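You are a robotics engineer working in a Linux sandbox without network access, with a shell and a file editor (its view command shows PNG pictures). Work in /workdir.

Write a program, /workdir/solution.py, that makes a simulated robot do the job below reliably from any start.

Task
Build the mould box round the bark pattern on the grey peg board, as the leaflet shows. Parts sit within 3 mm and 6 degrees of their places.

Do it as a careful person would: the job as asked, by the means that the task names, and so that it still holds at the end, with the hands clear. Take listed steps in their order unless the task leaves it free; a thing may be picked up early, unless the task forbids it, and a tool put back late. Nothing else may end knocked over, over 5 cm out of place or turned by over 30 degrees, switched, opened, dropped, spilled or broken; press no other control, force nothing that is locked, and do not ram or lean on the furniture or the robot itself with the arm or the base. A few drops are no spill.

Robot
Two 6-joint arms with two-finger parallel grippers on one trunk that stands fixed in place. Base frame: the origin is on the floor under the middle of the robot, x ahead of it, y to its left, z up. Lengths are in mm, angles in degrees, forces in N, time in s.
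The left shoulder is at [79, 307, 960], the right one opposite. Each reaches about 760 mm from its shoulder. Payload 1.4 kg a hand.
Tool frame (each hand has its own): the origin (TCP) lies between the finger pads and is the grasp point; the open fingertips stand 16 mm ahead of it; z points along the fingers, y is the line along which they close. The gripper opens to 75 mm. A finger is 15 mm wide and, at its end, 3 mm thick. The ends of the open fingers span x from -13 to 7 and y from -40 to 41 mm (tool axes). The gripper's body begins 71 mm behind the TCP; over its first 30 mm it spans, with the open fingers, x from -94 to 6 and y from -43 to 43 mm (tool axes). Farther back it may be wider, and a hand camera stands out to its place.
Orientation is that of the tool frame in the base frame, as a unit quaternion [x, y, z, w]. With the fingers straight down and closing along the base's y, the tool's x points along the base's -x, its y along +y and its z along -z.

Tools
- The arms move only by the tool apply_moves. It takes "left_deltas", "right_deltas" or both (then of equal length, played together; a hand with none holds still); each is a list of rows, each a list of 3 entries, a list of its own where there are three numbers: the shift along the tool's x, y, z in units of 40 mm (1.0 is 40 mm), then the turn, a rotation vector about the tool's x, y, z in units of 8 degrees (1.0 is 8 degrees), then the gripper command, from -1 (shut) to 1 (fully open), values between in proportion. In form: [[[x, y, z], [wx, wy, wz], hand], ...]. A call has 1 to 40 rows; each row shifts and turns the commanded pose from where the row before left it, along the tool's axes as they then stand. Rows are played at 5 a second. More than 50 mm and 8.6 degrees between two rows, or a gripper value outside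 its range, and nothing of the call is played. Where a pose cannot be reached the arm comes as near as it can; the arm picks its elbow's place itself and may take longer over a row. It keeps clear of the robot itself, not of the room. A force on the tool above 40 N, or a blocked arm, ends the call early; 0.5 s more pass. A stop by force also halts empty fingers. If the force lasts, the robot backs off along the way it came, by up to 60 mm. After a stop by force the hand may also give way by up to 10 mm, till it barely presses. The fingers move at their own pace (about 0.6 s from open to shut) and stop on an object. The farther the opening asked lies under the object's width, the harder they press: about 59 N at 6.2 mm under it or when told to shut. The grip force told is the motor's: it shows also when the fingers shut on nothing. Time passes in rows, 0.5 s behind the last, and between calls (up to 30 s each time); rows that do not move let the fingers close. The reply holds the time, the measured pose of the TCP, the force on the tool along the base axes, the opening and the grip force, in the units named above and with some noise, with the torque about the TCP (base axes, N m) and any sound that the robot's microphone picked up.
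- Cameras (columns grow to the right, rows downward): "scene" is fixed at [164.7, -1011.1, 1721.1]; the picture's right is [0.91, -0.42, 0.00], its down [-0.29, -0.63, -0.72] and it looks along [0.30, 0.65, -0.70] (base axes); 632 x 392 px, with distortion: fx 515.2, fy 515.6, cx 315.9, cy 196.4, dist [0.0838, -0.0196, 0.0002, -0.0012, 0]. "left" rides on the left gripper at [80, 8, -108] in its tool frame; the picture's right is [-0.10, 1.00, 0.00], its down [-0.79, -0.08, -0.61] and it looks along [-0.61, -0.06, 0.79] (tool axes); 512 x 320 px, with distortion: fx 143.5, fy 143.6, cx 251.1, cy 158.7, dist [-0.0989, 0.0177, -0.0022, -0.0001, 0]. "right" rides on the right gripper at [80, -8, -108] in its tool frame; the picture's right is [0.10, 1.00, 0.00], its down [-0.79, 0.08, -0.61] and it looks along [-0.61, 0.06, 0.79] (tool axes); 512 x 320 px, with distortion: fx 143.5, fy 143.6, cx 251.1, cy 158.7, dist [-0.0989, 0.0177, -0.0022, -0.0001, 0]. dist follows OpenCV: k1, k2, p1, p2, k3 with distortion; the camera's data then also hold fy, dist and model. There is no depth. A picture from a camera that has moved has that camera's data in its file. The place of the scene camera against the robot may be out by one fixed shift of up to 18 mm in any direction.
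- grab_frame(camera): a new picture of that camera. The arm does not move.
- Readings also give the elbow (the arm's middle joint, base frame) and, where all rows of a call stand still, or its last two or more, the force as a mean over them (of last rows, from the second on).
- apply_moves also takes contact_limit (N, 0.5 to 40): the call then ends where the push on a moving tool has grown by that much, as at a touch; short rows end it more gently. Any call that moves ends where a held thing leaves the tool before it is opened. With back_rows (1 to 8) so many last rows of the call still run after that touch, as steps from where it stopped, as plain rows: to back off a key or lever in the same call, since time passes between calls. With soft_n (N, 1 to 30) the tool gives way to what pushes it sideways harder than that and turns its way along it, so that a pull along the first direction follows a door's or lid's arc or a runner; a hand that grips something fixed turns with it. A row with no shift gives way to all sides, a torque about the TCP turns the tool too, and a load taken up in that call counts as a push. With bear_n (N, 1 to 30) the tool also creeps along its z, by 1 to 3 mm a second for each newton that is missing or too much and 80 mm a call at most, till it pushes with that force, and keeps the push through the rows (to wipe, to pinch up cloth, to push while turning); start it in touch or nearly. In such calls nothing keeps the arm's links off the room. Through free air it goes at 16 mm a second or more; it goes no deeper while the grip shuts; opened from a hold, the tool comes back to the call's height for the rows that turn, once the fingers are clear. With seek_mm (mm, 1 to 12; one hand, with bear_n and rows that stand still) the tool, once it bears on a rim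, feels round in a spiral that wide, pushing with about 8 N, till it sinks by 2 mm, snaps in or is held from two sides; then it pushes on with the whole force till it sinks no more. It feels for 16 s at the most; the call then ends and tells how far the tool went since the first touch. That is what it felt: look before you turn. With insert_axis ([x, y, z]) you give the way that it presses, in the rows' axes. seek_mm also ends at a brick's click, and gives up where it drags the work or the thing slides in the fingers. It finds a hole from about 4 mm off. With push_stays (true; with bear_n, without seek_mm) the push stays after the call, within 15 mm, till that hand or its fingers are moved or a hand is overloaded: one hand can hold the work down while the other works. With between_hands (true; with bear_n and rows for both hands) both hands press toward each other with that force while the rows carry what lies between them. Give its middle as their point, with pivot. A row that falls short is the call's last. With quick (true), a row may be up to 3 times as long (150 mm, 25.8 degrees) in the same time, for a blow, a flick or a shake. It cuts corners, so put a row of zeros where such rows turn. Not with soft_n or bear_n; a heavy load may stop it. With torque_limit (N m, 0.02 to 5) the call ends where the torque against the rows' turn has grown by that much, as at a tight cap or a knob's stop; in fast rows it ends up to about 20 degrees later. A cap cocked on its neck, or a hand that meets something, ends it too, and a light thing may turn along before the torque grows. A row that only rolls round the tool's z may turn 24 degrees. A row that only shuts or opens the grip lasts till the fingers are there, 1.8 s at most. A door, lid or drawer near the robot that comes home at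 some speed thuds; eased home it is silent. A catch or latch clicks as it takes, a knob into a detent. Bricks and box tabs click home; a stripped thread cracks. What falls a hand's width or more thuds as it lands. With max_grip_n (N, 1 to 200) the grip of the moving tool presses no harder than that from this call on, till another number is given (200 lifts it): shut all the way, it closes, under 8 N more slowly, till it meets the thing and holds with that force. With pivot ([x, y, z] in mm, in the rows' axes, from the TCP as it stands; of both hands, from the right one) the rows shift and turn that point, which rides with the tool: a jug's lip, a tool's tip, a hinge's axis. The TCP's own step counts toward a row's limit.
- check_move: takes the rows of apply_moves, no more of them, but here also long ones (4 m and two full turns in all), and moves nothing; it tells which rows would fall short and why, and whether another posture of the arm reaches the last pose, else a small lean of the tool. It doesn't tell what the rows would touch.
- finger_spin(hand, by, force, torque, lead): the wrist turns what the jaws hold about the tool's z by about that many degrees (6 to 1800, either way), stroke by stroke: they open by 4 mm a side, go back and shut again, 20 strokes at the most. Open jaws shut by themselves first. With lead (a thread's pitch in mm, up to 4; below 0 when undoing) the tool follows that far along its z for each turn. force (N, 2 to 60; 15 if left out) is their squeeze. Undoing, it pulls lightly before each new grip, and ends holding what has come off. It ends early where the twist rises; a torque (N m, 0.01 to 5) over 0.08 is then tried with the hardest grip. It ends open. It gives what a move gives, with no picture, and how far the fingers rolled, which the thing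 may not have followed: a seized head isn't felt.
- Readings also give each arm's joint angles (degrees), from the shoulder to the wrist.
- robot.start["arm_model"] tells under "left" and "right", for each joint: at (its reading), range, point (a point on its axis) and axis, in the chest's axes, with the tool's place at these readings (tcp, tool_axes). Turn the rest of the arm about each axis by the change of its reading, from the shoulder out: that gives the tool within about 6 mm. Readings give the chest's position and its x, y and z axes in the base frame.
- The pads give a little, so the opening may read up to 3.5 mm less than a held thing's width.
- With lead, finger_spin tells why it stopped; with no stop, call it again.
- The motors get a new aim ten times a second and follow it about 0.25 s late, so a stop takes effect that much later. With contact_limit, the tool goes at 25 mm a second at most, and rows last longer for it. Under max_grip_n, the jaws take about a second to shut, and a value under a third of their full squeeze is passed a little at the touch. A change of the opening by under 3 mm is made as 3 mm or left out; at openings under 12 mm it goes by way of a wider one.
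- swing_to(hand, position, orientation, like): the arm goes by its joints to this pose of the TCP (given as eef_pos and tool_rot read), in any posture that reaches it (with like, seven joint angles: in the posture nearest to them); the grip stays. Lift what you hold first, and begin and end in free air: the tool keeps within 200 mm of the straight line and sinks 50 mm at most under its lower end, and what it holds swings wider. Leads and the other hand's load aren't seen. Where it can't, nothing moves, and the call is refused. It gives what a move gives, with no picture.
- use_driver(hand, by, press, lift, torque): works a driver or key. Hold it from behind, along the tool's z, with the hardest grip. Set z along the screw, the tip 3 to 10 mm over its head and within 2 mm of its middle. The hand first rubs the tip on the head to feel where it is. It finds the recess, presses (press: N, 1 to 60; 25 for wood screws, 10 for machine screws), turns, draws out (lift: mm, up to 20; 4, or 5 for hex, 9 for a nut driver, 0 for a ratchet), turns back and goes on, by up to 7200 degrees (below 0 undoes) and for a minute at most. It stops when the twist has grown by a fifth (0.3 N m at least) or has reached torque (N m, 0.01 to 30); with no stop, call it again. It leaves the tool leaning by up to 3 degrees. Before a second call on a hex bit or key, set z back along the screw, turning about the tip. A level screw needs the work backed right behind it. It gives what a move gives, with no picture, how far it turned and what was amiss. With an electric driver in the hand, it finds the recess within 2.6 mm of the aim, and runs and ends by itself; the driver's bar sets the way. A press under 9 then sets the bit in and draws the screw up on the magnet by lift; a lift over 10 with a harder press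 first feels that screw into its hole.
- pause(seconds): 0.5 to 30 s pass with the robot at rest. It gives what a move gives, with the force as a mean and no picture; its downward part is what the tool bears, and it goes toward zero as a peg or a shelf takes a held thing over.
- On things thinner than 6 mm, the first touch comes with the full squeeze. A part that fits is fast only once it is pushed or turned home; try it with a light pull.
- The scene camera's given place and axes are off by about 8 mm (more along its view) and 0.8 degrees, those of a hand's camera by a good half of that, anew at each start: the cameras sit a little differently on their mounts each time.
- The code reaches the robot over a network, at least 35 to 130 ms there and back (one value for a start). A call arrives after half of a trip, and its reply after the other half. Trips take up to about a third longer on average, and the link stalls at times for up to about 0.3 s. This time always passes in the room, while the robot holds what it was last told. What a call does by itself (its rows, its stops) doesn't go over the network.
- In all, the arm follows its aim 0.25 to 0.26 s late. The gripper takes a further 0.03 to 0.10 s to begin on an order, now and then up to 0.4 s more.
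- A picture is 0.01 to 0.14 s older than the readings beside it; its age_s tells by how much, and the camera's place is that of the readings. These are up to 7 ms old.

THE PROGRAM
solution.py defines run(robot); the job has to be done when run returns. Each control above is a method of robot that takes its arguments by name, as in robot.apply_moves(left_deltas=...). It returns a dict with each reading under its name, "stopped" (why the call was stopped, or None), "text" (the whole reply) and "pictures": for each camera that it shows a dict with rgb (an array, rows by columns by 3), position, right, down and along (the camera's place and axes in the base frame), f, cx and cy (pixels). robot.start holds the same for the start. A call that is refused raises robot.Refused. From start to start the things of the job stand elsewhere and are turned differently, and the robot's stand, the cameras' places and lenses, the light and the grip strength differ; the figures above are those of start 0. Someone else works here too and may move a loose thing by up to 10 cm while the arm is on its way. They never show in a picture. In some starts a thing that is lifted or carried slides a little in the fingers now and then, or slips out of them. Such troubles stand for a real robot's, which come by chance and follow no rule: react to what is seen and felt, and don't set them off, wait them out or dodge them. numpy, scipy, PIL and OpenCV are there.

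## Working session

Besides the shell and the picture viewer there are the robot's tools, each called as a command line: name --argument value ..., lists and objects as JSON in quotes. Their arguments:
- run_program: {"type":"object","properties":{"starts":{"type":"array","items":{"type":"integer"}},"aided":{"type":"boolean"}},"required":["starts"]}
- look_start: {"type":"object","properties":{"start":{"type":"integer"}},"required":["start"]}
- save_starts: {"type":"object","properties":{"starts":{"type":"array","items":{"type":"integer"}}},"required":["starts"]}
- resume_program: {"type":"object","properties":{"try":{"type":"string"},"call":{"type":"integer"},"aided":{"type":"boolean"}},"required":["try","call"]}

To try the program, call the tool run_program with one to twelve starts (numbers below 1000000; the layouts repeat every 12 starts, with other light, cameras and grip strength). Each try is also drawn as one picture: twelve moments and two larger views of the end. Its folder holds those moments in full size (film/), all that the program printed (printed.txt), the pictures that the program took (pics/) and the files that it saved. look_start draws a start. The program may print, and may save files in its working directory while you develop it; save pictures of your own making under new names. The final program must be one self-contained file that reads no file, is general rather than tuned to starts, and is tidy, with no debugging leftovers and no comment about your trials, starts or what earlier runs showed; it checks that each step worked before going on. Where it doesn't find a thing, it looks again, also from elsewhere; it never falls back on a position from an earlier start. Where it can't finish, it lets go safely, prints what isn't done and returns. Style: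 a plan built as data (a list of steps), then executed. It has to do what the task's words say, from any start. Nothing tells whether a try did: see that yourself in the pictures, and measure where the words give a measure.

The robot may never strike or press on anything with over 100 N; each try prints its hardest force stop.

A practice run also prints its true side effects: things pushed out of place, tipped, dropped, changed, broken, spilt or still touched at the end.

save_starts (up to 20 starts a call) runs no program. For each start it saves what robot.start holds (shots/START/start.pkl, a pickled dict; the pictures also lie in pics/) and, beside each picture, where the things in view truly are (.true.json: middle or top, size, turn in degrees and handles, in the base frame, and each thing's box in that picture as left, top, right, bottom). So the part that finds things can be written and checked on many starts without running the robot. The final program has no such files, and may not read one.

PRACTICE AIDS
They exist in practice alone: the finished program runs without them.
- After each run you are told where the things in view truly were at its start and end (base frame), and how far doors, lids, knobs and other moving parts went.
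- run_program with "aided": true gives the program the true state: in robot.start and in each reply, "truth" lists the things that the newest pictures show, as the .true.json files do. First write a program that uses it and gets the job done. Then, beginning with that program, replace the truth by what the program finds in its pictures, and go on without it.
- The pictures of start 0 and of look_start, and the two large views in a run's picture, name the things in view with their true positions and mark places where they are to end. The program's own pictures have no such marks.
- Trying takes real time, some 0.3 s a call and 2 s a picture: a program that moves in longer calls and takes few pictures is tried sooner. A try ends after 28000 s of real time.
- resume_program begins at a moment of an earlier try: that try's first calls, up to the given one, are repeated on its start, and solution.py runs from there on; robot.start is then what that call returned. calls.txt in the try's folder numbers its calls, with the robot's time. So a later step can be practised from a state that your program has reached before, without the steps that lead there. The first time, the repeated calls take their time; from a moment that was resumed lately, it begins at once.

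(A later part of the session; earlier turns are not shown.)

```bash
cd /workdir && cat src/e_arm.py src/f_eyes.py
```

```text
# ------------------------------------------------------------------------------ arms

FULL_OPENING = 75.0
# The hand's corners and its camera, the room they need, and the front and top of the robot's trunk.
BULGES = np.array([[-94, -48, -71], [-94, 48, -71], [6, -48, -71], [6, 48, -71], [80, 0, -108]], float)
BULGE_ROOM, TRUNK_FRONT, TRUNK_TOP = np.array([15, 15, 15, 15, 32]), 168, 854


def grip_for(opening):
    return float(np.clip(2 * opening / FULL_OPENING - 1, -1, 1))


class Arm:
    """Moves the true tool, making up for the arm's errors and for the friction in its joints."""

    def __init__(self, robot, world, hand):
        self.robot, self.world, self.hand = robot, world, hand
        self.play, self.grip, self.load = np.array([PLAY, PLAY]), 1.0, None
        self.adrift, self.setbacks = False, []
        self.read(robot.start)
        self.command = self.joints

    def read(self, reply):
        hand, mirror = self.hand, -SIDE[self.hand]
        self.angles = a = list(reply[hand + "_joint angles"])
        direct = np.array([mirror * a[0], a[1], a[3], a[4], mirror * (a[5] - 90), mirror * a[6]])
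        tool = pose(reply[hand + "_eef_pos"], Rotation.from_quat(reply[hand + "_tool_rot"]).as_matrix())
        self.joints = direct + np.clip((inverse(hand, tool)[0] - direct) / 2, -0.05, 0.05)
        self.opening = reply[hand + "_gripper_width"]

    @property
    def lag(self):
        return self.command - self.joints

    @property
    def strained(self):
        """Whether something holds the arm back."""
        return (abs(self.lag) - PLAY).max() > 2

    @property
    def true_joints(self):
        return self.joints + self.world.joint_errors(self.hand, self.joints, self.lag)[0]

    @property
    def tool(self):
        return self.tool_at(self.true_joints)

    def tool_at(self, joints):
        return self.world.base(self.hand) @ forward(self.hand, joints)

    def joints_for(self, tools):
        return inverse(self.hand, inv(self.world.base(self.hand)) @ tools)[0]

    def margin(self, tools):
        """How far poses lie inside the arm's range, in mm of reach or degrees of a joint."""
        q, spare = inverse(self.hand, inv(self.world.base(self.hand)) @ tools)
        offsets = self.world.offsets(self.hand)
        room = np.minimum(q - JOINT_LOW - np.maximum(offsets, 0), JOINT_HIGH + np.minimum(offsets, 0) - q)
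        bulges = tools[..., :3, :3] @ BULGES.T + tools[..., :3, 3:]
        clear = np.maximum(bulges[..., 0, :] - TRUNK_FRONT, bulges[..., 2, :] - TRUNK_TOP) - BULGE_ROOM
        return np.minimum(np.minimum(spare, clear.min(-1)), np.delete(room, 2, -1).min(-1))

    def setbacks_near(self, tools):
        """How often something went wrong with the tool about in these poses."""
        return sum((norm(tools[..., :3, 3] - T[:3, 3]) < 60) & ((tools[..., :3, :3] * T[:3, :3]).sum((-1, -2)) > 2.95)
                   for T in self.setbacks)

    def eased(self, T):
        """T, or the pose nearest to it that the arm reaches by leaning the tool outward."""
        across = np.cross(unit((T[:3, 3] - shoulder(self.hand)) * [1, 1, 0]), UP)
        for lean in range(0, 40, 2):
            tilted = pose(T[:3, 3], Rotation.from_rotvec(across * lean * DEG).as_matrix() @ T[:3, :3])
            if self.margin(tilted) > 3:
                return tilted
        raise Failure(f"the {self.hand} arm cannot get there")

    def send(self, commands, rest=0):
        """Plays commanded joint angles as rows, and then some rows that stand still."""
        rows, last, before = [], self.command, forward(self.hand, self.command)
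        for command in commands:
            command = np.clip(command, JOINT_LOW - 2, JOINT_HIGH + 2)
            step = untwist(inv(before) @ forward(self.hand, command))
            count = int(max(norm(step[:3]) / 45, norm(step[3:]) / 8)) + 1
            for q in np.linspace(last, command, count + 1)[1:]:
                after = forward(self.hand, q)
                step, before = untwist(inv(before) @ after), after
                rows.append((q, [list(step[:3] / 40), list(step[3:] / 8), self.grip]))
            last = command
        rows += [(last, [[0, 0, 0], [0, 0, 0], self.grip])] * rest
        for first in range(0, len(rows), 40):
            batch = rows[first:first + 40]
            reply = self.robot.apply_moves(**{self.hand + "_deltas": [row for _, row in batch]})
            self.read(reply)
            self.command = batch[-1][0]
            if reply["stopped"] or "would meet the robot" in reply["text"]:
                self.command, self.adrift = self.joints, True
                self.setbacks.append(self.tool)
                raise Failure(f"the {self.hand} arm {reply['stopped'] or 'came too near the robot itself'}")

    def follow(self, path, learn=True, rest=0):
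        """Takes the true joints along a path; a joint that turns back first crosses its play."""
        start, now, lag, commands = self.joints, self.true_joints, self.lag, []
        for goal in path:
            way = np.sign(goal - now) * (abs(goal - now) > 0.05)
            play = np.where(way > 0, self.play[1], self.play[0])
            lag = np.where(way != 0, way * np.maximum(way * lag, 0.9 * play), lag)
            now = np.where(way != 0, goal, now)
            commands.append(now - self.world.joint_errors(self.hand, now, lag)[0] + lag)
        self.send(commands, rest)
        turned = (self.joints - start) * np.sign(self.lag) > 0.08
        for j in np.nonzero(turned & learn)[0]:
            side = int(self.lag[j] > 0)
            self.play[side, j] += 0.6 * (np.clip(abs(self.lag[j]), 0.3 * PLAY[j], 2.2 * PLAY[j]) - self.play[side, j])

    def line(self, goal, step=20.0, learn=True):
        """Moves the tool in a straight line."""
        start = self.tool
        change = untwist(inv(start) @ goal)
        count = int(max(norm(change[:3]) / step, norm(change[3:]) / 5)) + 1
        path = np.array([between(start, goal, k / count) for k in range(1, count + 1)])
        if self.margin(goal) < 0:
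            raise Failure(f"the {self.hand} arm cannot reach that far")
        self.follow(self.joints_for(path), learn)

    def settle(self, goal, point=(0, 0, 0), within=0.45, upward=0.25):
        """Trims the joints until a point of the tool stands over its place; last with the wrist alone."""
        goal = inv(self.world.base(self.hand)) @ goal
        for attempt in range(12):
            points, axes, tool = joint_frames(self.hand, self.true_joints)
            place = apply(tool, point)
            miss = np.r_[apply(goal, point) - place, untwist(pose(turn=goal[:3, :3] @ tool[:3, :3].T))[3:]]
            weights = np.array([1, 1, upward, 0.7, 0.7, 1.2])
            allowed = within + 0.06 * attempt
            if norm(miss[:2]) < allowed and norm((miss * weights)[2:]) < 0.45 + allowed or self.strained:
                return
            J = np.c_[np.cross(axes, place - points) * DEG, axes].T * weights[:, None]
            for used in ([3, 4, 5], [0, 3, 4, 5], [1, 3, 4, 5], [0, 1, 3, 4, 5], list(range(6))):
                change = np.zeros(6)
                change[used] = np.linalg.lstsq(J[:, used], miss * weights, rcond=None)[0]
                if norm(J @ change - miss * weights) < 0.3 + 0.05 * attempt:
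                    break
            self.follow([self.true_joints + change], rest=1)

    def swing(self, goal, lowest=lambda tool: np.inf):
        """Moves by the joints, lifted wherever lowest(tool), the room under the hand, is negative."""
        start, end = self.true_joints, self.joints_for(goal)
        count = int(max(norm(goal[:3, 3] - self.tool[:3, 3]) / 36, abs(end - start).max() / 7)) + 1
        path = np.linspace(start, end, count + 1)[1:]
        for q in path[:-1]:
            tool = self.tool_at(q)
            lifted = raised(tool, max(0, -lowest(tool)))
            if self.margin(lifted) > 0:
                q[:] = self.joints_for(lifted)
        self.follow(path, learn=False)
        self.anchor()

    def anchor(self):
        """Gives the command anew as an absolute pose, since rows only add to it."""
        T = forward(self.hand, self.command)
        try:
            self.read(self.robot.swing_to(hand=self.hand, position=list(T[:3, 3]), like=self.angles,
                                          orientation=list(Rotation.from_matrix(T[:3, :3]).as_quat())))
            self.adrift = False
        except self.robot.Refused:
            pass

    def relax(self):
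        """Takes the strain out of the joints."""
        self.send([self.joints])

    def open_to(self, opening):
        self.grip = grip_for(opening)
        self.send([], rest=3)


# ------------------------------------------------------------------ following things

FAINT_FIT, GOOD_FIT, SURE_FIT = 0.36, 0.52, 0.58
SLACKS = 3, 8, 18
PADS = np.array([[x, 0, z] for x, z in ((0, 0), (0, 8), (0, 14), (-12, 4), (6, 4))], float)
OWN_VIEW_DOUBT = np.diag(np.square([0.7, 0, 0.7, 0, 1.5, 0]))
TWIN_SPREAD = np.diag(np.square([0.2, 0.2, 0.2, 0.2, 0.2, 0.2]))
TABLE_GRID = np.stack(np.meshgrid(np.arange(370, 700, 9.0), np.arange(-480, 250, 9.0), [0.0]), -1).reshape(-1, 3)


def on_table(shift, turn):
    """A covariance, in the table's axes, for something that slides and turns on it."""
    return np.diag(np.square([shift, shift, 0.05, 0.03, 0.03, turn]))


def in_hand(shift, turn):
    """A covariance, in the tool's axes, for something that slides and turns between the pads."""
    return np.diag(np.square([shift, 0.1, shift, 0.15, turn, 0.15]))


def seen_from(T, covariance):
    """A covariance given in some frame, in the frame T within it."""
    A = adjoint(inv(T))
    return A @ covariance @ A.T


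def evidence(fits):
    return sum((fit.support - FAINT_FIT) * len(fit.points) ** 0.5 for fit in fits.values())


class Eyes:
    """Takes pictures and keeps the world model in step with them."""

    def __init__(self, robot, world, arms):
        self.robot, self.world, self.arms = robot, world, arms
        self.views, self.wood, self.finger_fits = [], {}, dict.fromkeys(SIDE, 0)

    def photograph(self, arms):
        """A view from each of these hands; the arms creep, so their readings are taken afresh."""
        reply = self.robot.pause(seconds=0.5)
        for arm in self.arms:
            arm.read(reply)
        views = [View(self.robot.grab_frame(camera=arm.hand)["pictures"][arm.hand], arm) for arm in arms]
        for view in self.views:
            view.tensors.clear()
        for view in views:
            self.prepare(view)
        self.views = self.views[:14] + self.views[14:][-30:] + views
        return views

    def prepare(self, view):
        """Masks the hands and balances the colours; the first views of the fingers also fix the camera's mount."""
        world, arm = self.world, view.arm
        world.begin(view)
        view.mask_hand(world.mount(arm.hand))
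        view.balance(self.table_colour(view))
        view.hands = [(world.relative(other, view)[0], hand_boxes(other.opening)) for other in self.arms if other is not arm]
        if self.finger_fits[arm.hand] < 12 and arm.load is None and arm.opening > 25:
            fit = fit_pose(Sight(view, [], np.ones_like(view.free)), fingers_shape(arm.opening),
                           world.relative(arm, view)[0], world.spread(arm, view))
            if fit and fit.support > SURE_FIT and world.absorb(arm, view, fit):
                self.finger_fits[arm.hand] += 1
                view.mask_hand(world.mount(arm.hand))

    def table_colour(self, view):
        uv, seen = view.shows(apply(self.world.relative(None, view)[0], TABLE_GRID))
        colours = view.rgb[uv[seen, 1].astype(int), uv[seen, 0].astype(int)].astype(float)
        r, g, b = colours.T
        colours = colours[(r > 1.05 * g) & (g > 1.12 * b) & (g > 0.74 * r)]
        if len(colours) > 100:
            light = colours.sum(1)
            self.wood[view.arm.hand] = np.median(colours[light >= np.percentile(light, 40)], 0)
        return self.wood.get(view.arm.hand, np.percentile(view.rgb.reshape(-1, 3), 80, axis=0))

    def slack(self, thing, amount):
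        """How a thing may have moved unseen, as a covariance in its own axes."""
        if thing.held:
            return seen_from(thing.local, in_hand(amount, min(amount, 12)))
        size = norm(thing.shape.high[:2] - thing.shape.low[:2])
        return seen_from(pose(turn=self.world.pose(thing)[:3, :3]), on_table(amount, min(amount, 12) * min(1.2, 70 / size)))

    def sight(self, view, group):
        return Sight(view, self.world.blockers(view, group), view.free_between if view.arm.load in group else None)

    def fits(self, views, thing, move=EYE, slack=0.0):
        """Fits of a thing after a move, in the views that show enough of it; with slack, of all that is seated on it too."""
        world = self.world
        group, shape = world.assembly(thing) if slack else ([thing], thing.shape)
        fits = {view: fit_pose(self.sight(view, group), shape, world.relative(thing, view)[0] @ move,
                               world.spread(thing, view) + self.slack(thing, min(slack, 1.5))) for view in views}
        return {view: fit for view, fit in fits.items() if fit and len(fit.points) >= 25}

    def search(self, views, thing, slack):
        """Accounts (worth, slack, fits) of how a thing has moved unseen; in the fingers it mostly sinks."""
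        world, rng, accounts = self.world, np.random.default_rng(0), []
        group, shape = world.assembly(thing)
        sunk = pose(-slack * world.pose(thing)[2, :3] * (thing.held and slack > 5))
        sights, poses = [self.sight(view, group) for view in views], [world.relative(thing, view)[0] @ sunk for view in views]
        spread = self.slack(thing, slack) + world.spread(thing, views[0])
        for _ in range(1 + slack // 5):
            move = search_pose(sights, shape, poses, spread, rng)[0]
            surprise = untwist(move) @ np.linalg.solve(spread, untwist(move))
            pinched = not thing.held or distance(PADS, thing.local @ sunk @ move, shape.boxes).min() < 3
            fits = self.fits(views, thing, sunk @ move, slack) if surprise < 14 and pinched else {}
            if any(fit.support > GOOD_FIT and not thing.edge_on(view) for view, fit in fits.items()):
                accounts.append((evidence(fits) - 0.1 * surprise - 0.02 * slack, slack, fits))
        return accounts

    def accept(self, thing, fits, slack=0.0):
        """Updates the world with the fits that are good enough; the holder's own view comes last and counts less."""
        world, before, telling = self.world, self.world.cover.copy(), {}
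        world.loosen(thing, self.slack(thing, slack))
        for view, fit in sorted(fits.items(), key=lambda item: (item[0].arm is thing.parent, -item[1].support)):
            doubt = seen_from(thing.local, OWN_VIEW_DOUBT) * (view.arm is thing.parent)
            if not thing.edge_on(view):
                if fit.support > FAINT_FIT and world.absorb(thing, view, fit, doubt):
                    telling[view] = fit
            elif fit.support > GOOD_FIT and (telling or not slack):
                world.absorb(thing, view, fit, doubt)
        if slack and not telling:
            world.cover = before
        if telling and thing.seat is None and len(twins(thing.kind)) > 1:
            self.vote(thing, telling)
        return bool(telling)

    def vote(self, thing, fits):
        """Weighs a thing against its twins, and takes it for one of them once the views clearly say so."""
        world, poses = self.world, twins(thing.kind)
        for view, fit in fits.items():
            sight = self.sight(view, [thing])
            others = [refine_pose(sight, thing.shape, fit.pose @ twin, fit.pose @ twin, TWIN_SPREAD) for twin in poses]
            if all(others):
                lead = np.array([other.support - others[0].support for other in others])
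                thing.votes = np.maximum(thing.votes + lead * len(fit.points) ** 0.5, -4)
        if thing.votes.max() > 1:
            twin = poses[thing.votes.argmax()]
            spread = seen_from(twin, world.spread(thing, thing.parent) + self.slack(thing, 1))
            world.put(thing, world.pose(thing) @ twin, spread, thing.parent)
            thing.votes = np.zeros(len(poses))

    def track(self, views, thing, slacks=()):
        """True if the thing is seen about where it should be, False if not, None if the views cannot tell."""
        shape = thing.shape
        views = [view for view in views
                 if norm(apply(self.world.relative(thing, view)[0], shape.middle)) < 400 + norm(shape.middle - shape.low)]
        first = self.fits(views, thing)
        telling = [fit for view, fit in first.items() if not thing.edge_on(view)]
        if not telling:
            self.accept(thing, first)
            return None
        plain = all(fit.support > GOOD_FIT for fit in telling)
        watched = thing.held and any(view.arm is not thing.parent for view in first)
        seen = plain and not watched and self.accept(thing, first)
        if not seen:
            accounts = [(max(evidence(first), 0) + 0.9, 0, first)]
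            accounts += [account for slack in slacks[:2 if plain else 3] for account in self.search(views, thing, slack)]
            seen = any(self.accept(thing, fits, slack) for _, slack, fits in sorted(accounts, key=lambda item: -item[0]))
        thing.misses = 0 if seen else thing.misses + any(len(fit.points) >= 60 for fit in telling)
        return seen

    def look(self, arms, *focus):
        """Takes pictures and tells of each thing whether it shows; those in focus are also sought near by."""
        views, seen = self.photograph(arms), {}
        for thing in sorted(self.world.things, key=lambda thing: (thing.parent is not None, -norm(thing.shape.high - thing.shape.low))):
            if thing.stands or thing.held:
                seen[thing] = self.track(views, thing, SLACKS if thing in focus else ())
                thing.lost = thing.misses >= 3 and thing.seat is None and not thing.held
        return seen

    def bare(self, points):
        """Where the pictures show the bare table."""
        wood, shown = np.zeros(len(points)), np.zeros(len(points))
        for view in self.views:
            camera = self.world.pose(view)
            local = apply(inv(camera), points)
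            uv, seen = view.shows(local)
            seen &= norm(local) < 2 * (camera[2, 3] - self.world.table)
            light, blue, red = sample(view.colour, uv[None])[0].T
            wood += seen & (light > 0.62) & (abs(blue) < 0.1) & (abs(red) < 0.07)
            shown += seen
        return (wood >= 2) & (wood > 0.3 * shown)

    def table_end(self):
        """The y of the table's left edge."""
        grid = np.stack(np.meshgrid(np.arange(400, 780, 10.0), np.arange(150, 560, 4.0), [self.world.table]), -1)[:, :, 0]
        share = self.bare(grid.reshape(-1, 3)).reshape(grid.shape[:2]).mean(1)
        share[np.argmin(np.r_[share > 0.05, False]):] = 0
        return grid[np.argmax(np.cumsum(share - 0.4)), 0, 1] + 2
```

```bash
cd /workdir && cat src/g_planning.py
```

```text
# -------------------------------------------------------------------------- planning

X, Y, Z = np.eye(3)


class Part:
    """How a kind of part is taken and seated.

    sites: (point, closing direction, width, how far the TCP stays back from the point, cost).
    turn: the least turn about z that leaves it fit for its seat; grasps of one family differ only by such turns.
    depth: how far it sinks into its seat.  play: how closely the seat holds it.
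    sides: how it can be set down.  flip: the pose that is as good upside down, if there is one.
    """

    def __init__(self, sites, turn, depth, play, sides=SIDES, flip=None):
        self.depth, self.play, self.sides = depth, play, sides
        self.same = np.array([pose(turn=rz(angle)) @ T for T in [EYE, flip][:1 + (flip is not None)]
                              for angle in range(0, 360, turn)])
        grasps, families = [], {}
        for (point, closing, width, back, cost), side, angle in product(sites, (1, -1), range(0, 360, 5)):
            y = side * closing
            z = twist(np.r_[0, 0, 0, y * angle])[:3, :3] @ np.cross(y, X if y[2] else Z)
            grasp = pose(point - back * z, np.c_[np.cross(y, z), y, z])
            family = min(map(tuple, np.rint(self.same @ grasp * 96.7).reshape(-1, 16).tolist()))
            grasps.append((grasp, width, cost, families.setdefault(family, len(grasps))))
        self.grasps, self.widths, self.costs, self.families = map(np.array, zip(*grasps))


def pin_part(head):
    sites = [((0, 0, z), rz(a)[:, 1], head, back, cost) for a in range(0, 180, 15)
             for z, back, cost in ((60, 3, 0), (61, 8, 0.4), (64, 8, 1.2), (60, 12, 1.6))]
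    return Part(sites, 15, PIN_NECK, [1.2, 1.2, 1, 2, 2, 30], sides=SIDES[2:4])


def wall_part(faces, edges, flip=None):
    sites = [((x, 0, z), Y, 9, 0, abs(x) / 30 + abs(z - 34) / 12) for x, z in faces]
    sites += [((x, 0, 31), Z, 62, back, 3 + back / 10 + abs(x) / 30) for x in edges for back in (13.5, 16)]
    return Part(sites, 180, 66, [0.7, 0.4, 0.15, 0.5, 0.15, 0.5], flip=flip)


PARTS = {
    "pattern": Part([((0, 0, z), Y, 52, 16, z / 5 - 1) for z in (4.5, 6, 8)], 180, 8, [0.6, 0.6, 0.2, 0.3, 0.3, 1]),
    "post": Part([((0, 0, z), rz(angle)[:, 0], width, back, (abs(z - 36) + back) / 14 + 14 * (width > 30))
                  for angle, width in ((0, 30), (90, 30), (45, 41), (135, 42.5))
                  for z, back in ((36, 0), (50, 0), (57, 0), (57, 6), (46, 6), (33, 6), (20, 6))],
                 360, 22, [0.35, 0.35, 0.15, 0.25, 0.25, 1.3]),
    "notched wall": wall_part([(0, 34), (0, 45), (0, 50), *product((-12, 12), (51,)), *product((-22, 22), (36, 53))], (-27, 27)),
    "long wall": wall_part(product((-30, 0, 30), (8, 15, 31, 47, 54)), (-25, 0, 25), pose([0, 0, 62], rx(180))),
    "bridge": Part([((x, 0, z), Y, 24, 10, abs(x) / 30 + z / 5 - 2) for x in (-50, -25, 0, 25, 50)
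                    for z in (11, 13)], 180, 8, [1.2, 0.7, 0.3, 0.4, 0.2, 0.5]),
    "sprue pin": pin_part(21.5),
    "vent pin": pin_part(13.5),
}
PEG_HANDLES = Part([((x, y, 37), axis, 10, back, back / 8) for x, y in PEGS for axis in (X, Y) for back in (6, 9)], 360, 0, None)
# Where the fingertips can stand on a flat part to draw it along.
TOP_HOLDS = {kind: Part([((0, 0, top + 5), rz(angle)[:, 0], min(length, width / abs(np.sin(angle * DEG) + 1e-9)), 17, 0)
                         for angle in range(0, 180, 15)], 180, 0, None)
             for kind, top, length, width in (("pattern", 14, 24, 24), ("bridge", 20, 66, 12))}
ROOM_TO_TAKE, ROOM_TO_LEAVE, DETOUR, FOOT_RADIUS = 22, 14, 5, 100
# The bench beside the table and the things on it: how far beyond the table's edge, and how much higher.
BENCH = np.array([[24, 140], [85, 220]])


@cache
def hand_points(hand, opening):
    """Points on the hand in the tool's frame, and the room each of them needs."""
    fingers, opening = [], min(opening, FULL_OPENING)
    for z in (16, 11, 5, -2, -10, -20, -30, -42, -56, -70):
        thick = np.interp(-z, -FINGER_OUTER[:, 2], FINGER_OUTER[:, 1])
        for x, y in product(np.linspace(z - 20, 7, 3 + (20 - z) // 10), (0, thick)):
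            fingers += [(x, side * (opening / 2 + y), z, 0 if z > -15 else 2) for side in (-1, 1)]
    body = np.r_[box_points([[-94, -48, -100], [6, 48, -71]], 14), box_points([[-74, -30, -200], [-14, 30, -100]], 20)]
    camera = apply(camera_mount(hand), [0, 0, -14])
    stalk = np.linspace(camera, [-14, 0, -140], 5)
    points = np.r_[fingers, np.c_[body, np.full(len(body), 7)], np.c_[stalk, [26, 14, 14, 14, 14]]]
    return points[:, :3], points[:, 3]


def arm_points(arm, joints):
    """Points on a whole arm, and the room each of them needs."""
    (_, upper, elbow, fore, wrist, _), _, tool = joint_frames(arm.hand, joints)
    links = np.r_[np.linspace(upper, elbow, 7), np.linspace(elbow, fore, 7), [wrist]]
    points, needs = hand_points(arm.hand, FULL_OPENING)
    return np.r_[links, apply(tool, points)[::-3]], np.r_[np.full(len(links), 50), needs[::-3] + 8]


def posture_cost(arm, tools, rise):
    """How awkward tool poses are; endless where the arm cannot get there from the rise above."""
    above = tools.copy()
    above[..., 2, 3] += rise
    margin = np.minimum(arm.margin(tools), arm.margin(above))
    pitch = np.arctan2(-tools[..., 2, 0], -tools[..., 2, 2]) / DEG
    cost = np.where(pitch > 15, (pitch - 15) / 25, (15 - pitch) / 22) ** 2 + 12 / np.maximum(margin, 1)
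    cost = cost + 8 * arm.setbacks_near(tools)
    return np.where((margin > 3) & (tools[..., 2, 2] < -0.4), cost, np.inf)


def displaced(T, shifts, turns):
    """T shifted in every direction on the table, and turned."""
    return [(shift, turn, pose(T[:3, 3] + shift * rz(way)[:, 0], rz(turn) @ T[:3, :3]))
            for shift, way, turn in product(shifts, range(0, 360, 15), turns) if shift or not way]


@dataclass
class Move:
    """One grasp of a thing by one arm, and the pose that it takes the thing to."""
    cost: float
    thing: Thing = None
    arm: Arm = None
    grasp: np.ndarray = None
    width: float = None
    family: int = None
    target: np.ndarray = None
    seats: bool = False


NO_MOVE = Move(199)


def cheapest(moves):
    return min(moves + [NO_MOVE], key=lambda move: move.cost)


class Planner:
    """Chooses grasps; where no single one serves, the part is set down and taken anew."""

    def __init__(self, eyes):
        self.world, self.arms, self.bare = eyes.world, eyes.arms, eyes.bare
        self.table, self.table_end = self.world.table, eyes.table_end()
        self.standing = [(thing, self.world.pose(thing)) for thing in self.world.things if thing.stands]
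        self.free_room = cache(self.free_room)

    def with_parts(self, kind_and_poses):
        """A planner for the time when these parts stand there too."""
        planner = copy(self)
        planner.standing = self.standing + [(Thing(kind, None), T) for kind, T in kind_and_poses]
        return planner

    def without(self, things):
        planner = copy(self)
        planner.standing = [item for item in self.standing if item[0] not in things]
        return planner

    def loose_parts(self):
        """The parts that could be set aside; the vent pin stands only in its block."""
        return [thing for thing in self.world.of_kind(*PARTS) if thing.stands and thing.seat is None and thing.kind != "vent pin"]

    def crowding(self, move, T, spare):
        """The cost of the little room round the hand as it comes down on the thing at T."""
        tool = T @ move.grasp
        points, needs = hand_points(move.arm.hand, move.width + spare)
        tips = hand_points(move.arm.hand, move.width + 4)[0][points[:, 2] > 0]
        points = np.concatenate([apply(tool, points), apply(raised(tool, 22), points), apply(raised(tool, 1), tips)])
        needs = np.r_[needs, needs, np.zeros(len(tips))]
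        height = points[:, 2] - needs - self.table
        beside = np.maximum(self.table_end + BENCH[:, :1] - points[:, 1] - needs / 2, height - BENCH[:, 1:])
        points, needs, room = points[height < 125], needs[height < 125], min(height.min() + 1, beside.min())
        for thing, place in [(move.thing, T)] + [item for item in self.standing if item[0] is not move.thing]:
            if room > 2 and len(points) and norm(place[:2, 3] - tool[:2, 3]) < 280:
                room = min(room, (distance(points, place, thing.shape.boxes) - needs).min() + 3 * (place is T))
        return np.inf if room < 2 else 5 / min(room, 10) - 0.5

    def grasps(self, thing, T, rise, spare, most=350, part=None):
        """The grasps of a thing at T that an arm reaches with room to spare, the best first."""
        part, moves = part or PARTS.get(thing.kind, PEG_HANDLES), []
        tools = T @ part.grasps
        level = abs(tools[:, 2, 1]) < abs(tools[:, 2, 1]).min() + 0.15
        for arm in self.arms:
            costs = np.where(level, posture_cost(arm, tools, rise) + part.costs / 2, np.inf)
            moves += [Move(costs[g], thing, arm, part.grasps[g], part.widths[g], part.families[g])
                      for g in np.argsort(costs)[:most] if costs[g] < 16]
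        for move in moves:
            move.cost += self.crowding(move, T, spare)
        return sorted((move for move in moves if move.cost < np.inf), key=lambda move: move.cost)

    def takes(self, thing):
        return self.grasps(thing, self.world.pose(thing), 30, ROOM_TO_TAKE)

    def leaves(self, thing, seat):
        return self.grasps(thing, seat, PARTS[thing.kind].depth + 10, ROOM_TO_LEAVE)

    def route(self, takes, leaves, seat):
        """The best first move from these ways to take a thing to these ways to seat it."""
        if not takes or not leaves:
            return NO_MOVE
        best = {(leave.arm, leave.family): leave for leave in reversed(leaves)}
        moves = [replace(take, cost=take.cost + leave.cost, target=seat @ leave.grasp @ inv(take.grasp), seats=True)
                 for take in takes if (leave := best.get((take.arm, take.family)))]
        if cheapest(moves).cost > takes[0].cost + leaves[0].cost + DETOUR + 3:
            moves += self.detours(takes, leaves)
        return cheapest(moves)

    def next_move(self, things, seats):
        """Pairs things of one kind with open seats, and begins with the pair that the others would hinder most."""
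        takes, leaves = [self.takes(thing) for thing in things], [self.leaves(things[0], seat) for seat in seats]
        moves = [[self.route(take, leave, seat) for leave, seat in zip(leaves, seats)] for take in takes]
        ranked = []
        for t, s in zip(*linear_sum_assignment([[move.cost for move in row] for row in moves])):
            if moves[t][s] is not NO_MOVE:
                later = self.with_parts([(things[t].kind, seat) for seat in seats if seat is not seats[s]])
                before = takes[t][0].cost + leaves[s][0].cost
                after = cheapest(later.takes(things[t])).cost + cheapest(later.leaves(things[t], seats[s])).cost
                ranked.append((before - after + moves[t][s].cost / 10, moves[t][s]))
        return min(ranked + [(np.inf, NO_MOVE)], key=lambda item: item[0])[1]

    def onward(self, held, seats, may_seat):
        """Where a thing can go as it is now held: to one of the seats, or else to the table for a new grasp."""
        part, held = PARTS[held.thing.kind], replace(held, cost=0, grasp=inv(held.thing.local), seats=False)
        move = cheapest([replace(held, target=T, seats=True, cost=self.crowding(held, T, ROOM_TO_LEAVE)
                                 + posture_cost(held.arm, T @ held.grasp, part.depth + 10))
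                         for seat in seats for T in seat @ part.same if may_seat])
        leaves = [leave for seat in seats for leave in self.leaves(held.thing, seat)]
        if move.cost > 16 and leaves:
            move = cheapest([move] + self.detours([held], leaves))
        if move is NO_MOVE:
            return self.put_aside([held], part.sides + (self.world.pose(held.thing)[:3, :3],), np.zeros((1, 3)))
        return move

    def put_aside(self, takes, sides, avoid):
        """The easiest way to set a thing down on one of these sides, the earlier the better, and far from some points."""
        stages, room = zip(*(self.free_spots(takes[0].thing.shape, side, 3) for side in sides))
        places, costs = np.concatenate(stages), self.stage_costs(takes, stages) + [[take.cost] for take in takes]
        away = norm(places[:, None, :2, 3] - avoid[:, :2]).min(1)
        total = costs.min(0) + np.concatenate([cost + 3 * k for k, cost in enumerate(room)]) + (150 / away) ** 3
        moves = [replace(takes[costs[:, k].argmin()], target=places[k], cost=total[k]) for k in np.argsort(total)[:60]]
        return cheapest([replace(move, cost=move.cost + self.crowding(move, move.target, ROOM_TO_TAKE)) for move in moves])

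    def clear_away(self, things, avoid):
        """The easiest move that takes one of the things, as it stands, away from some points."""
        return cheapest([self.put_aside(takes[:40], [self.world.pose(thing)[:3, :3]], avoid)
                         for thing in things if (takes := self.takes(thing))])

    def make_way(self, things, seats):
        """Sets aside a loose part that bars the way to the things or to their seats."""
        for thing in things:
            others = [other for other in self.loose_parts() if other is not thing]
            free, ends = self.without(others), []
            for seat in seats:
                takes, leaves = free.takes(thing), free.leaves(thing, seat)
                if (move := free.route(takes, leaves, seat)) is not NO_MOVE:
                    ends = [(move, self.world.pose(thing), ROOM_TO_TAKE),
                            (move, move.target, ROOM_TO_LEAVE) if move.seats else (leaves[0], seat, ROOM_TO_LEAVE)]
                    break
            barring = [other for other in others
                       if any(self.without(set(others) - {other}).crowding(*end) == np.inf for end in ends)]
            hands = [apply(T @ move.grasp, BULGES) for move, T, _ in ends] + [T[None, :3, 3] for T in seats]
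            if (move := self.clear_away(barring, np.concatenate(hands))) is not NO_MOVE:
                return move
        return NO_MOVE

    def detours(self, takes, leaves):
        """Good first moves by way of the table; a part that has fallen over may need three such stops."""
        thing = takes[0].thing
        part, standing = PARTS[thing.kind], upright(self.world.pose(thing))
        sides = part.sides[:1] if standing and upright(part.sides[0]) else part.sides
        stages, room = zip(*(self.free_spots(thing.shape, side, 2 if len(sides) == 1 else 4) for side in sides))
        places, room = np.concatenate(stages), np.concatenate(room) + DETOUR
        best = {(leave.arm, leave.family): leave for leave in sorted(leaves, key=lambda leave: -leave.cost)}
        nexts = [replace(leave, thing=thing, grasp=part.grasps[leave.family]) for leave in best.values()]
        onward = self.stage_costs(nexts, stages) + [[move.cost] for move in nexts]
        if not standing:
            turns = [Move(part.costs[g], thing, arm, part.grasps[g], part.widths[g])
                     for arm in self.arms for g in np.unique(part.families)[::2]]
            there, further = self.stage_costs(turns, stages) + [[move.cost / 2] for move in turns], onward
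            for _ in range(2):
                further = np.r_[onward, there + (there + further.min(0) + room).min(1, initial=np.inf)[:, None]]
            nexts, onward = nexts + turns, further
        there = self.stage_costs(takes, stages) + [[move.cost] for move in takes]
        total, moves = there.min(0) + onward.min(0) + room, []
        for k in np.argsort(total)[:1500]:
            if len(moves) > 30 or total[k] == np.inf:
                break
            take, after = takes[there[:, k].argmin()], nexts[onward[:, k].argmin()]
            cost = total[k] + self.crowding(take, places[k], ROOM_TO_LEAVE) + self.crowding(after, places[k], ROOM_TO_TAKE)
            moves += [replace(take, cost=cost, target=places[k])] * bool(cost < np.inf)
        return moves

    def stage_costs(self, moves, stages):
        """How awkward each grasp is at each of the poses, which come in one group for each side."""
        def costs(move, places):
            points, needs = hand_points(move.arm.hand, move.width + ROOM_TO_TAKE)
            tools = places @ move.grasp
            if len(tools) and abs(tools[0, 2, 1]) < 0.15 and (apply(tools[0], points)[:, 2] - needs).min() > self.table + 1:
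                return posture_cost(move.arm, tools, 35)
            return np.full(len(tools), np.inf)

        return np.array([np.concatenate([costs(move, places) for places in stages]) for move in moves], np.float32)

    def free_room(self):
        """A grid on the table, and the distance from each of its points to anything but bare table."""
        grid = np.stack(np.meshgrid(np.arange(260, 640, 10.0), np.arange(-420, 260, 10.0), [self.table]), -1)[:, :, 0]
        points = grid.reshape(-1, 3)
        free = self.bare(points)
        for thing, T in self.standing:
            free &= np.min([distance(points + z * UP, T, thing.shape.boxes) for z in (8, 30)], 0) > 6
        return grid, 10 * cv2.distanceTransform(np.pad(free.reshape(grid.shape[:2]), 1).astype(np.uint8), cv2.DIST_L2, 5)

    def free_spots(self, shape, side, stride):
        """Poses on the table with room round a part on that side, and a cost for little room or a narrow stand."""
        grid, room = self.free_room()
        spots = grid[::stride, ::stride][room[1:-1:stride, 1:-1:stride] > 20]
        rest, size = shape.resting(side)
        places = np.reshape([pose(p, rz(yaw)) @ rest for p in spots for yaw in range(0, 360, 15)], (-1, 4, 4))
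        body = np.einsum("kij,nj->kni", places[:, :2, :3], shape.skin[::3]) + places[:, None, :2, 3]
        cells = np.clip(np.rint((body - grid[0, 0, :2]) / 10).astype(int) + 1, 0, np.array(room.shape[::-1]) - 1)
        gap = room[cells[..., 1], cells[..., 0]].min(1)
        return places[gap > 15], 40 / gap[gap > 15] + size[2] / size[:2].min() / 6

    def seat_grasps(self, board, wanted):
        """For each wanted seat: the tool poses, in the board's frame, that have room there, their costs and their rise."""
        planner, found, frame = copy(self), [], inv(self.world.pose(board))
        planner.standing = [item for item in self.standing if item[0] in self.world.assembly(board)[0]]
        for kind, seats in wanted:
            part, thing = PARTS[kind], Thing(kind, None)
            for seat in seats:
                tools = seat @ part.grasps
                usable = np.nonzero((tools[:, 2, 2] < -0.4) & (abs(tools[:, 2, 1]) < 0.15))[0]
                costs = [planner.crowding(Move(0, thing, self.arms[0], part.grasps[g], part.widths[g]), seat, ROOM_TO_LEAVE)
                         for g in usable]
                found.append((frame @ tools[usable], costs + part.costs[usable] / 2, part.depth + 10))
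            planner = planner.with_parts([(kind, seat) for seat in seats])
        return found

    def swept(self, thing, target):
        """Points that a thing passes over as it is drawn to a target, and the things that stand there."""
        now, group = self.world.pose(thing), self.world.assembly(thing)[0]
        foot = thing.shape.skin[thing.shape.skin[:, 2] < 7] * [1, 1, 0] + 8 * UP
        parts = np.linspace(0, 1, int(norm(target[:3, 3] - now[:3, 3]) / 25) + 4)[1:]
        points = np.concatenate([apply(between(now, target, part), foot) for part in parts])
        return points, [other for other, T in self.standing
                        if other not in group and distance(points, T, other.shape.boxes).min() < 6]

    def clearing(self, thing, target):
        """The cost of clearing the way for a thing that is drawn to a target."""
        points, barring = self.swept(thing, target)
        if set(barring) - set(self.loose_parts()) or points[:, 1].max() > self.table_end + 10:
            return np.inf
        points = points[np.min([distance(points, T, other.shape.boxes) for other, T in self.standing], 0) > 22]
        return np.inf if len(points) and self.bare(points - 8 * UP).mean() < 0.8 else 2.5 * len(barring)

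    def berth(self, board, wanted):
        """Where the board should stand for the hands to reach its seats: where it is, or within 45 mm and 26 degrees."""
        now, grasps = self.world.pose(board), self.seat_grasps(board, wanted)

        def hardest(T):
            return max([min((posture_cost(arm, T @ tools, rise) + costs).min() for arm in self.arms)
                        for tools, costs, rise in grasps], default=0)

        if hardest(now) < 5.5:
            return now
        options = [(hardest(T) + shift / 35 + abs(turn) / 16, T)
                   for shift, turn, T in displaced(now, (0, 22, 33, 42), (-26, -20, -13, 0, 13, 20, 26))]
        best, berth = 22, now
        for cost, T in sorted(options, key=lambda option: option[0]):
            if cost < best and (cost := cost + self.clearing(board, T)) < best:
                best, berth = cost, T
        return berth

    def slide(self, thing):
        """Draws a flat part that no hand can take, by the fingertips on its top, to where one can."""
        now, best = self.world.pose(thing), NO_MOVE
        if thing.kind not in TOP_HOLDS or not upright(now) or self.takes(thing):
            return NO_MOVE
        holds = self.grasps(thing, now, 30, 0, part=TOP_HOLDS[thing.kind])[:80]
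        for shift, turn, T in displaced(now, range(30, 260, 30), (0, -20, 20)) if holds else ():
            effort = shift / 50 + abs(turn) / 20
            if effort + holds[0].cost < best.cost and self.clearing(thing, T) == 0:
                effort += cheapest(self.grasps(thing, T, 30, ROOM_TO_TAKE + 10, most=10)).cost
                moves = [replace(hold, target=T, cost=effort + hold.cost + posture_cost(hold.arm, T @ hold.grasp, 30)) for hold in holds]
                best = cheapest([best] + [replace(move, cost=move.cost + self.crowding(move, T, 0)) for move in moves if move.cost < best.cost])
        return best

    def handle(self, board, berth):
        """The grasp of a peg by which the board follows most readily to its berth."""
        now = self.world.pose(board)
        (*shift, _, _, _, turn), moves = untwist(inv(now) @ berth), []
        for move in self.takes(board):
            x, y = move.grasp[:2, 3]
            lever = (FOOT_RADIUS ** 2 * turn * DEG - x * shift[1] + y * shift[0]) / norm([*shift, FOOT_RADIUS * turn * DEG])
            moves.append(replace(move, target=berth, cost=move.cost + abs(lever) / 12 + posture_cost(move.arm, berth @ move.grasp, 30)))
        return cheapest(moves)
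```

```bash
cd /workdir && cat src/h_finding.py src/i_traffic.py
```

```text
# -------------------------------------------------------------------- finding things

CELL = 2.5
MAP = np.stack(np.meshgrid(np.arange(190, 840, CELL), np.arange(-640, 440, CELL), [0.0]), -1)[:, :, 0]
FIRST_SPREAD = np.diag(np.square([8, 8, 10, 3, 3, 3]))
SEARCH_SPREAD = np.diag(np.square([3, 3, 0.7, 0.4, 0.4, 4]))
FALLEN_SPREAD = np.diag(np.square([5, 5, 4, 6, 6, 6]))
VIEW_SPREAD = np.diag(np.square([0.8, 0.8, 0.8, 0.5, 0.5, 0.5]))


def outline_matches(layers, length, width):
    """Where a rectangle suits the colour and edge layers of a map: scores and poses, the best first."""
    reach = int((np.hypot(length, width) / 2 + 12) / CELL)
    grid = np.stack(np.meshgrid(*[np.arange(-reach, reach + 1) * CELL] * 2), -1)
    yaws, scores = np.arange(0, 90 if length == width else 180, 4 if length > 60 else 10), []
    for yaw in yaws:
        beyond = abs(grid @ rz(yaw)[:2, :2]) - [length / 2, width / 2]
        outside = beyond.max(-1)
        inside, ring, rim = (m / m.sum() for m in (outside < 0, abs(outside - 7) < 3, np.exp(-(outside / 2) ** 2)))
        rim *= np.sign(beyond[..., 0] - beyond[..., 1])
        kernels = inside - ring / 2, 2 * rim * np.cos(2 * yaw * DEG), 2 * rim * np.sin(2 * yaw * DEG)
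        scores.append(sum(cv2.filter2D(layer, -1, kernel.astype(np.float32), borderType=cv2.BORDER_CONSTANT)
                          for layer, kernel in zip(layers, kernels)))
    best, yaw = np.max(scores, 0), yaws[np.argmax(scores, 0)]
    peaks = np.argwhere((best == cv2.dilate(best, np.ones((13, 13)))) & (best > 0.2))
    return sorted(((best[i, j], pose(MAP[i, j], rz(yaw[i, j]))) for i, j in peaks), key=lambda match: -match[0])


@dataclass
class Candidate:
    """A pose for a lost thing, and how well its outline and its edges suit the views."""
    score: float
    merit: float
    pose: np.ndarray

    @property
    def rank(self):
        return min(self.score, 1.2) + 2 * self.merit


class Finder:
    """Finds things anywhere on the table by the colour and outline of their upper face, then by all their edges."""

    def __init__(self, eyes):
        self.eyes, self.world = eyes, eyes.world

    def closeness(self, view, points, mask=None):
        """The pixels of points in a view, and how much the view is worth for them."""
        camera = self.world.pose(view)
        local = apply(inv(camera), points)
        uv, seen = view.shows(local, mask)
        away = norm(local)
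        steep = np.clip((camera[2, 3] - points[..., 2]) / away - 0.3, 0, 1)
        return uv, seen * steep * (250 / away) ** 2

    def unhidden(self, view, thing, height):
        """The pixels in which no other known thing hides a level plane."""
        mask, camera = view.free.astype(np.uint8), self.world.pose(view)
        for place, boxes in self.world.blockers(view, [thing]):
            for limits in boxes:
                corners = apply(camera @ place, list(product(*limits.T)))
                local = apply(inv(camera), np.maximum(corners, [-np.inf, -np.inf, height]))
                if corners[:, 2].max() > height - 3 and local[:, 2].min() > 20:
                    cv2.fillConvexPoly(mask, cv2.convexHull(np.rint(view.project(local)).astype(np.int32)), 0)
        return mask > 0

    def overhead(self, views, thing, height):
        """The views laid onto a level plane: how the colour matches, and the edges' doubled directions."""
        layers, total = 0, 0.08
        for view in views:
            uv, worth = self.closeness(view, MAP + height * UP, self.unhidden(view, thing, height))
            colour = sample(view.colour, uv)
            down, across = np.gradient(blur(colour, 0.7), axis=(0, 1))
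            size = np.sqrt((across ** 2 + down ** 2).sum(-1))
            edge = ((across + 1j * down) ** 2).sum(-1) / (size * (size + 0.05) + 1e-9)
            layers, total = layers + worth * np.array([LOOKS[thing.kind].match(colour), edge.real, edge.imag]), total + worth
        return (layers / total).astype(np.float32)

    def calibrate(self, views, board):
        """Finds the board in each of an arm's views alone, however wrong the arm's model still is, and learns from it."""
        world, (length, width, height) = self.world, rests(board.kind)[0][0]
        matches = [(score, view, inv(world.pose(view)) @ raised(T, world.table)) for view in views
                   for score, T in outline_matches(self.overhead([view], board, world.table + height), length, width)[:1]]
        locked = False
        for score, view, guess in sorted(matches, key=lambda match: -match[0]):
            if (world.relative(board, view)[0].T @ guess)[0, 0] < 0:
                guess = guess @ pose(turn=rz(180))
            fit = score > 0.85 and fit_pose(Sight(view, []), board.shape, guess, FIRST_SPREAD)
            if fit and fit.support > SURE_FIT:
                world.begin(view)
                if (board.lost or not world.absorb(board, view, fit)) and not locked:
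                    T = world.pose(view) @ fit.pose
                    world.put(board, pose([*T[:2, 3], world.table], rz(heading(T[:3, 0]))), on_table(60, 20))
                    board.lost = not world.absorb(board, view, fit)
                locked = not board.lost
        return locked

    def try_poses(self, views, thing, poses, spread):
        """Fits a thing about poses that fill the same room, in the best views; gives the best merit and its pose."""
        world, (group, shape) = self.world, self.world.assembly(thing)
        worth = [self.closeness(view, apply(poses[0], shape.corners))[1].mean() for view in views]
        views = [views[k] for k in np.argsort(worth)[:-5:-1] if worth[k] > 0.02]
        sights = [Sight(view, world.blockers(view, group)) for view in views]
        frames = [inv(world.pose(view)) for view in views]

        def rated(T):
            fits = [refine_pose(sight, shape, frame @ T, frame @ T, VIEW_SPREAD) for sight, frame in zip(sights, frames)]
            counts = np.sqrt([len(fit.points) for fit in fits if fit])
            return counts @ [fit.support for fit in fits if fit] / (counts.sum() + 2) + 0.015 * upright(T), T

        def searched(T, scale):
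            within = scale ** 2 * seen_from(pose(-T[:3, :3] @ shape.middle, T[:3, :3]), spread)
            return T @ search_pose(sights, shape, [frame @ T for frame in frames], within, np.random.default_rng(0))[0]

        move = searched(poses[0], 1) @ inv(poses[0])
        first = sorted((rated(move @ T) for T in poses), key=lambda item: -item[0])[:4]
        return max((rated(searched(T, 0.4)) for _, T in first), key=lambda item: item[0])

    def taken(self, thing, T):
        """Whether another thing is known to be where this one would be."""
        core = apply(T, (thing.shape.skin + thing.shape.middle) / 2)
        return any(np.mean(distance(core, self.world.pose(other), other.shape.boxes) < 2) > 0.35
                   for other in self.world.things if other.stands)

    def candidates(self, views, thing, size, poses, lift, spread, most):
        """Fits a thing wherever its upper face seems to show, when it rests in one of the poses on a level plane."""
        floor, former, found = self.world.table + lift, self.world.pose(thing), []
        for score, T in outline_matches(self.overhead(views, thing, floor + size[2]), *size[:2]):
            T = raised(T, floor) @ pose(turn=rz(180 * (T[:3, 0] @ former[:3, 0] < 0)))
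            if score > 0.5 and len(found) < most and not self.taken(thing, T @ poses[0]):
                found.append(Candidate(score, *self.try_poses(views, thing, T @ poses, spread)))
        return found

    def find(self, views, kind, hints=(), fallen=False):
        """Places the lost things of a kind that the views show: at a hint, as they usually stand, or else fallen."""
        lost = [thing for thing in self.world.of_kind(kind) if thing.lost]
        if not lost:
            return
        thing, (size, poses), most = lost[0], rests(kind)[0], len(lost) + 3
        found = [Candidate(0.9, *self.try_poses(views, thing, T @ twins(kind), SEARCH_SPREAD))
                 for T in hints if not self.taken(thing, T)]
        found += self.candidates(views, thing, size, list(filter(upright, poses)), LOOKS[kind].holder, SEARCH_SPREAD, most)
        if fallen and kind in PARTS and sum(candidate.merit > 0.66 for candidate in found) < len(lost):
            for (size, poses), lift in product(rests(kind), (0, 20)):
                found += self.candidates(views, thing, size, poses, lift, FALLEN_SPREAD, most - 1)
        for candidate in sorted(found, key=lambda candidate: -candidate.rank):
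            if lost and candidate.merit > 0.38 and candidate.rank > 1.65 and not self.taken(thing, candidate.pose):
                self.adopt(views, lost.pop(0), candidate.pose)

    def adopt(self, views, thing, T):
        """Puts a thing at a pose, level and on the table if it nearly is, and refines that in all the views."""
        world, shape = self.world, thing.shape
        if "pin" in thing.kind and thing.kind in PARTS:
            T = T @ pose(turn=rz(heading(T[2, :3])))
        side, spread = max(SIDES, key=lambda side: side[2] @ T[2, :3]), [2, 2, 3, 3, 3, 3]
        if angle_between(side[2], T[2, :3]) < 4:
            rest = shape.resting(side)[0]
            foot = T @ inv(rest)
            lift = foot[2, 3] - world.table
            on_top = lift > 4 + 4 * (thing.kind not in PARTS) or upright(T) and LOOKS[thing.kind].holder
            T = pose(foot[:3, 3] - lift * UP * (not on_top), rz(heading(foot[:3, 0]))) @ rest
            spread = [2, 2, 3, 1, 1, 2] if on_top else [2, 2, 0.4, 0.3, 0.3, 2]
        world.put(thing, T, seen_from(pose(-T[:3, :3] @ shape.middle, T[:3, :3]), np.diag(np.square(spread))))
        thing.votes = np.zeros(len(twins(thing.kind)))
        self.refine(views, thing)

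    def refine(self, views, thing):
        for view in views:
            self.world.begin(view)
            self.eyes.track([view], thing)
        thing.misses = 0


# ---------------------------------------------------------------------- moving about

PARK = {"right": pose([250, -400, 1030], downward(0, 15)), "left": pose([260, 340, 1030], downward(0, 15))}
OPEN_AIR = np.array([[170, -540, 0], [630, 300, 1300]])
WATCH_POSES = np.array([pose([x, y, 0], downward(yaw, pitch)) for x, y, yaw, pitch
                        in product(range(210, 561, 35), range(-460, 261, 35), range(-150, 151, 25), (0, 25))])


class Traffic:
    """Keeps the arms above the things and out of each other's way: one works, the other is parked or watches."""

    def __init__(self, eyes):
        self.eyes, self.world, self.arms = eyes, eyes.world, eyes.arms
        self.worker = self.watcher = None

    @property
    def on_duty(self):
        return [arm for arm in (self.worker, self.watcher) if arm]

    def headroom(self, arm):
        """A function of the tool's pose: how far the hand and its load are above everything else."""
        world = self.world
        top = max([apply(world.pose(thing), thing.shape.corners)[:, 2].max() for thing in world.things if thing.stands]
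                  + [world.table + 75])
        points, needs = hand_points(arm.hand, FULL_OPENING)
        if arm.load:
            points, needs = np.r_[points, apply(arm.load.local, arm.load.shape.corners)], np.r_[needs, np.full(8, 10)]
        return lambda tool: (apply(tool, points)[:, 2] - needs).min() - top - 22

    def rise(self, arm):
        missing = -self.headroom(arm)(arm.tool)
        if missing > 4:
            arm.line(arm.eased(raised(arm.tool, missing)))

    def park(self, arm):
        self.rise(arm)
        arm.swing(PARK[arm.hand], self.headroom(arm))

    def clear_for(self, arm):
        """Parks whichever arm would be in this one's way."""
        if self.watcher:
            self.park(self.watcher)
            self.watcher = None
        if self.worker not in (None, arm):
            self.park(self.worker)
        self.worker = arm

    def travel(self, arm, goal):
        """Brings the hand over the goal, above everything."""
        self.clear_for(arm)
        self.rise(arm)
        room = self.headroom(arm)
        arm.swing(arm.eased(raised(goal, max(0, -room(goal)))), room)

    def watch(self, tools):
        """Brings the other hand to where it sees the worker's load from the side, clear of these poses of the worker."""
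        worker, world = self.worker, self.world
        arm = next(arm for arm in self.arms if arm is not worker)
        room, load = self.headroom(arm), apply(tools[0] @ worker.load.local, worker.load.shape.corners)
        poses = WATCH_POSES[norm(WATCH_POSES[:, :2, 3] - load.mean(0)[:2]) < 330]
        poses[:, 2, 3] = -min(room(T) for T in WATCH_POSES[:2])
        poses = poses[arm.margin(poses) > 6]
        cameras = poses @ world.mount(arm.hand)
        rays = load - cameras[:, None, :3, 3]
        shown = next(view for view in self.eyes.views if view.arm is arm).shows(rays @ cameras[:, :3, :3])[1].mean(1)
        side_on = np.minimum(abs(unit(rays.mean(1)) @ tools[0][:3, 1]), 0.8)
        worth = shown ** 2 * side_on * (250 / np.maximum(norm(rays.mean(1)), 200)) ** 2
        others, keep = map(np.concatenate, zip(*(arm_points(worker, worker.joints_for(T)) for T in tools + [worker.tool])))

        def is_clear(joints):
            points, needs = arm_points(arm, joints)
            return (norm(points[:, None] - others) - needs[:, None] - keep).min() > 30

        for T in poses[np.argsort(-worth)[:np.sum(worth > 0.08)]]:
            hand = apply(T, hand_points(arm.hand, FULL_OPENING)[0])
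            if ((hand > OPEN_AIR[0]) & (hand < OPEN_AIR[1])).all() and all(map(is_clear, np.linspace(arm.joints_for(T), arm.joints, 7))):
                self.watcher, arm.grip = arm, 1.0
                arm.swing(T, room)
                return
```

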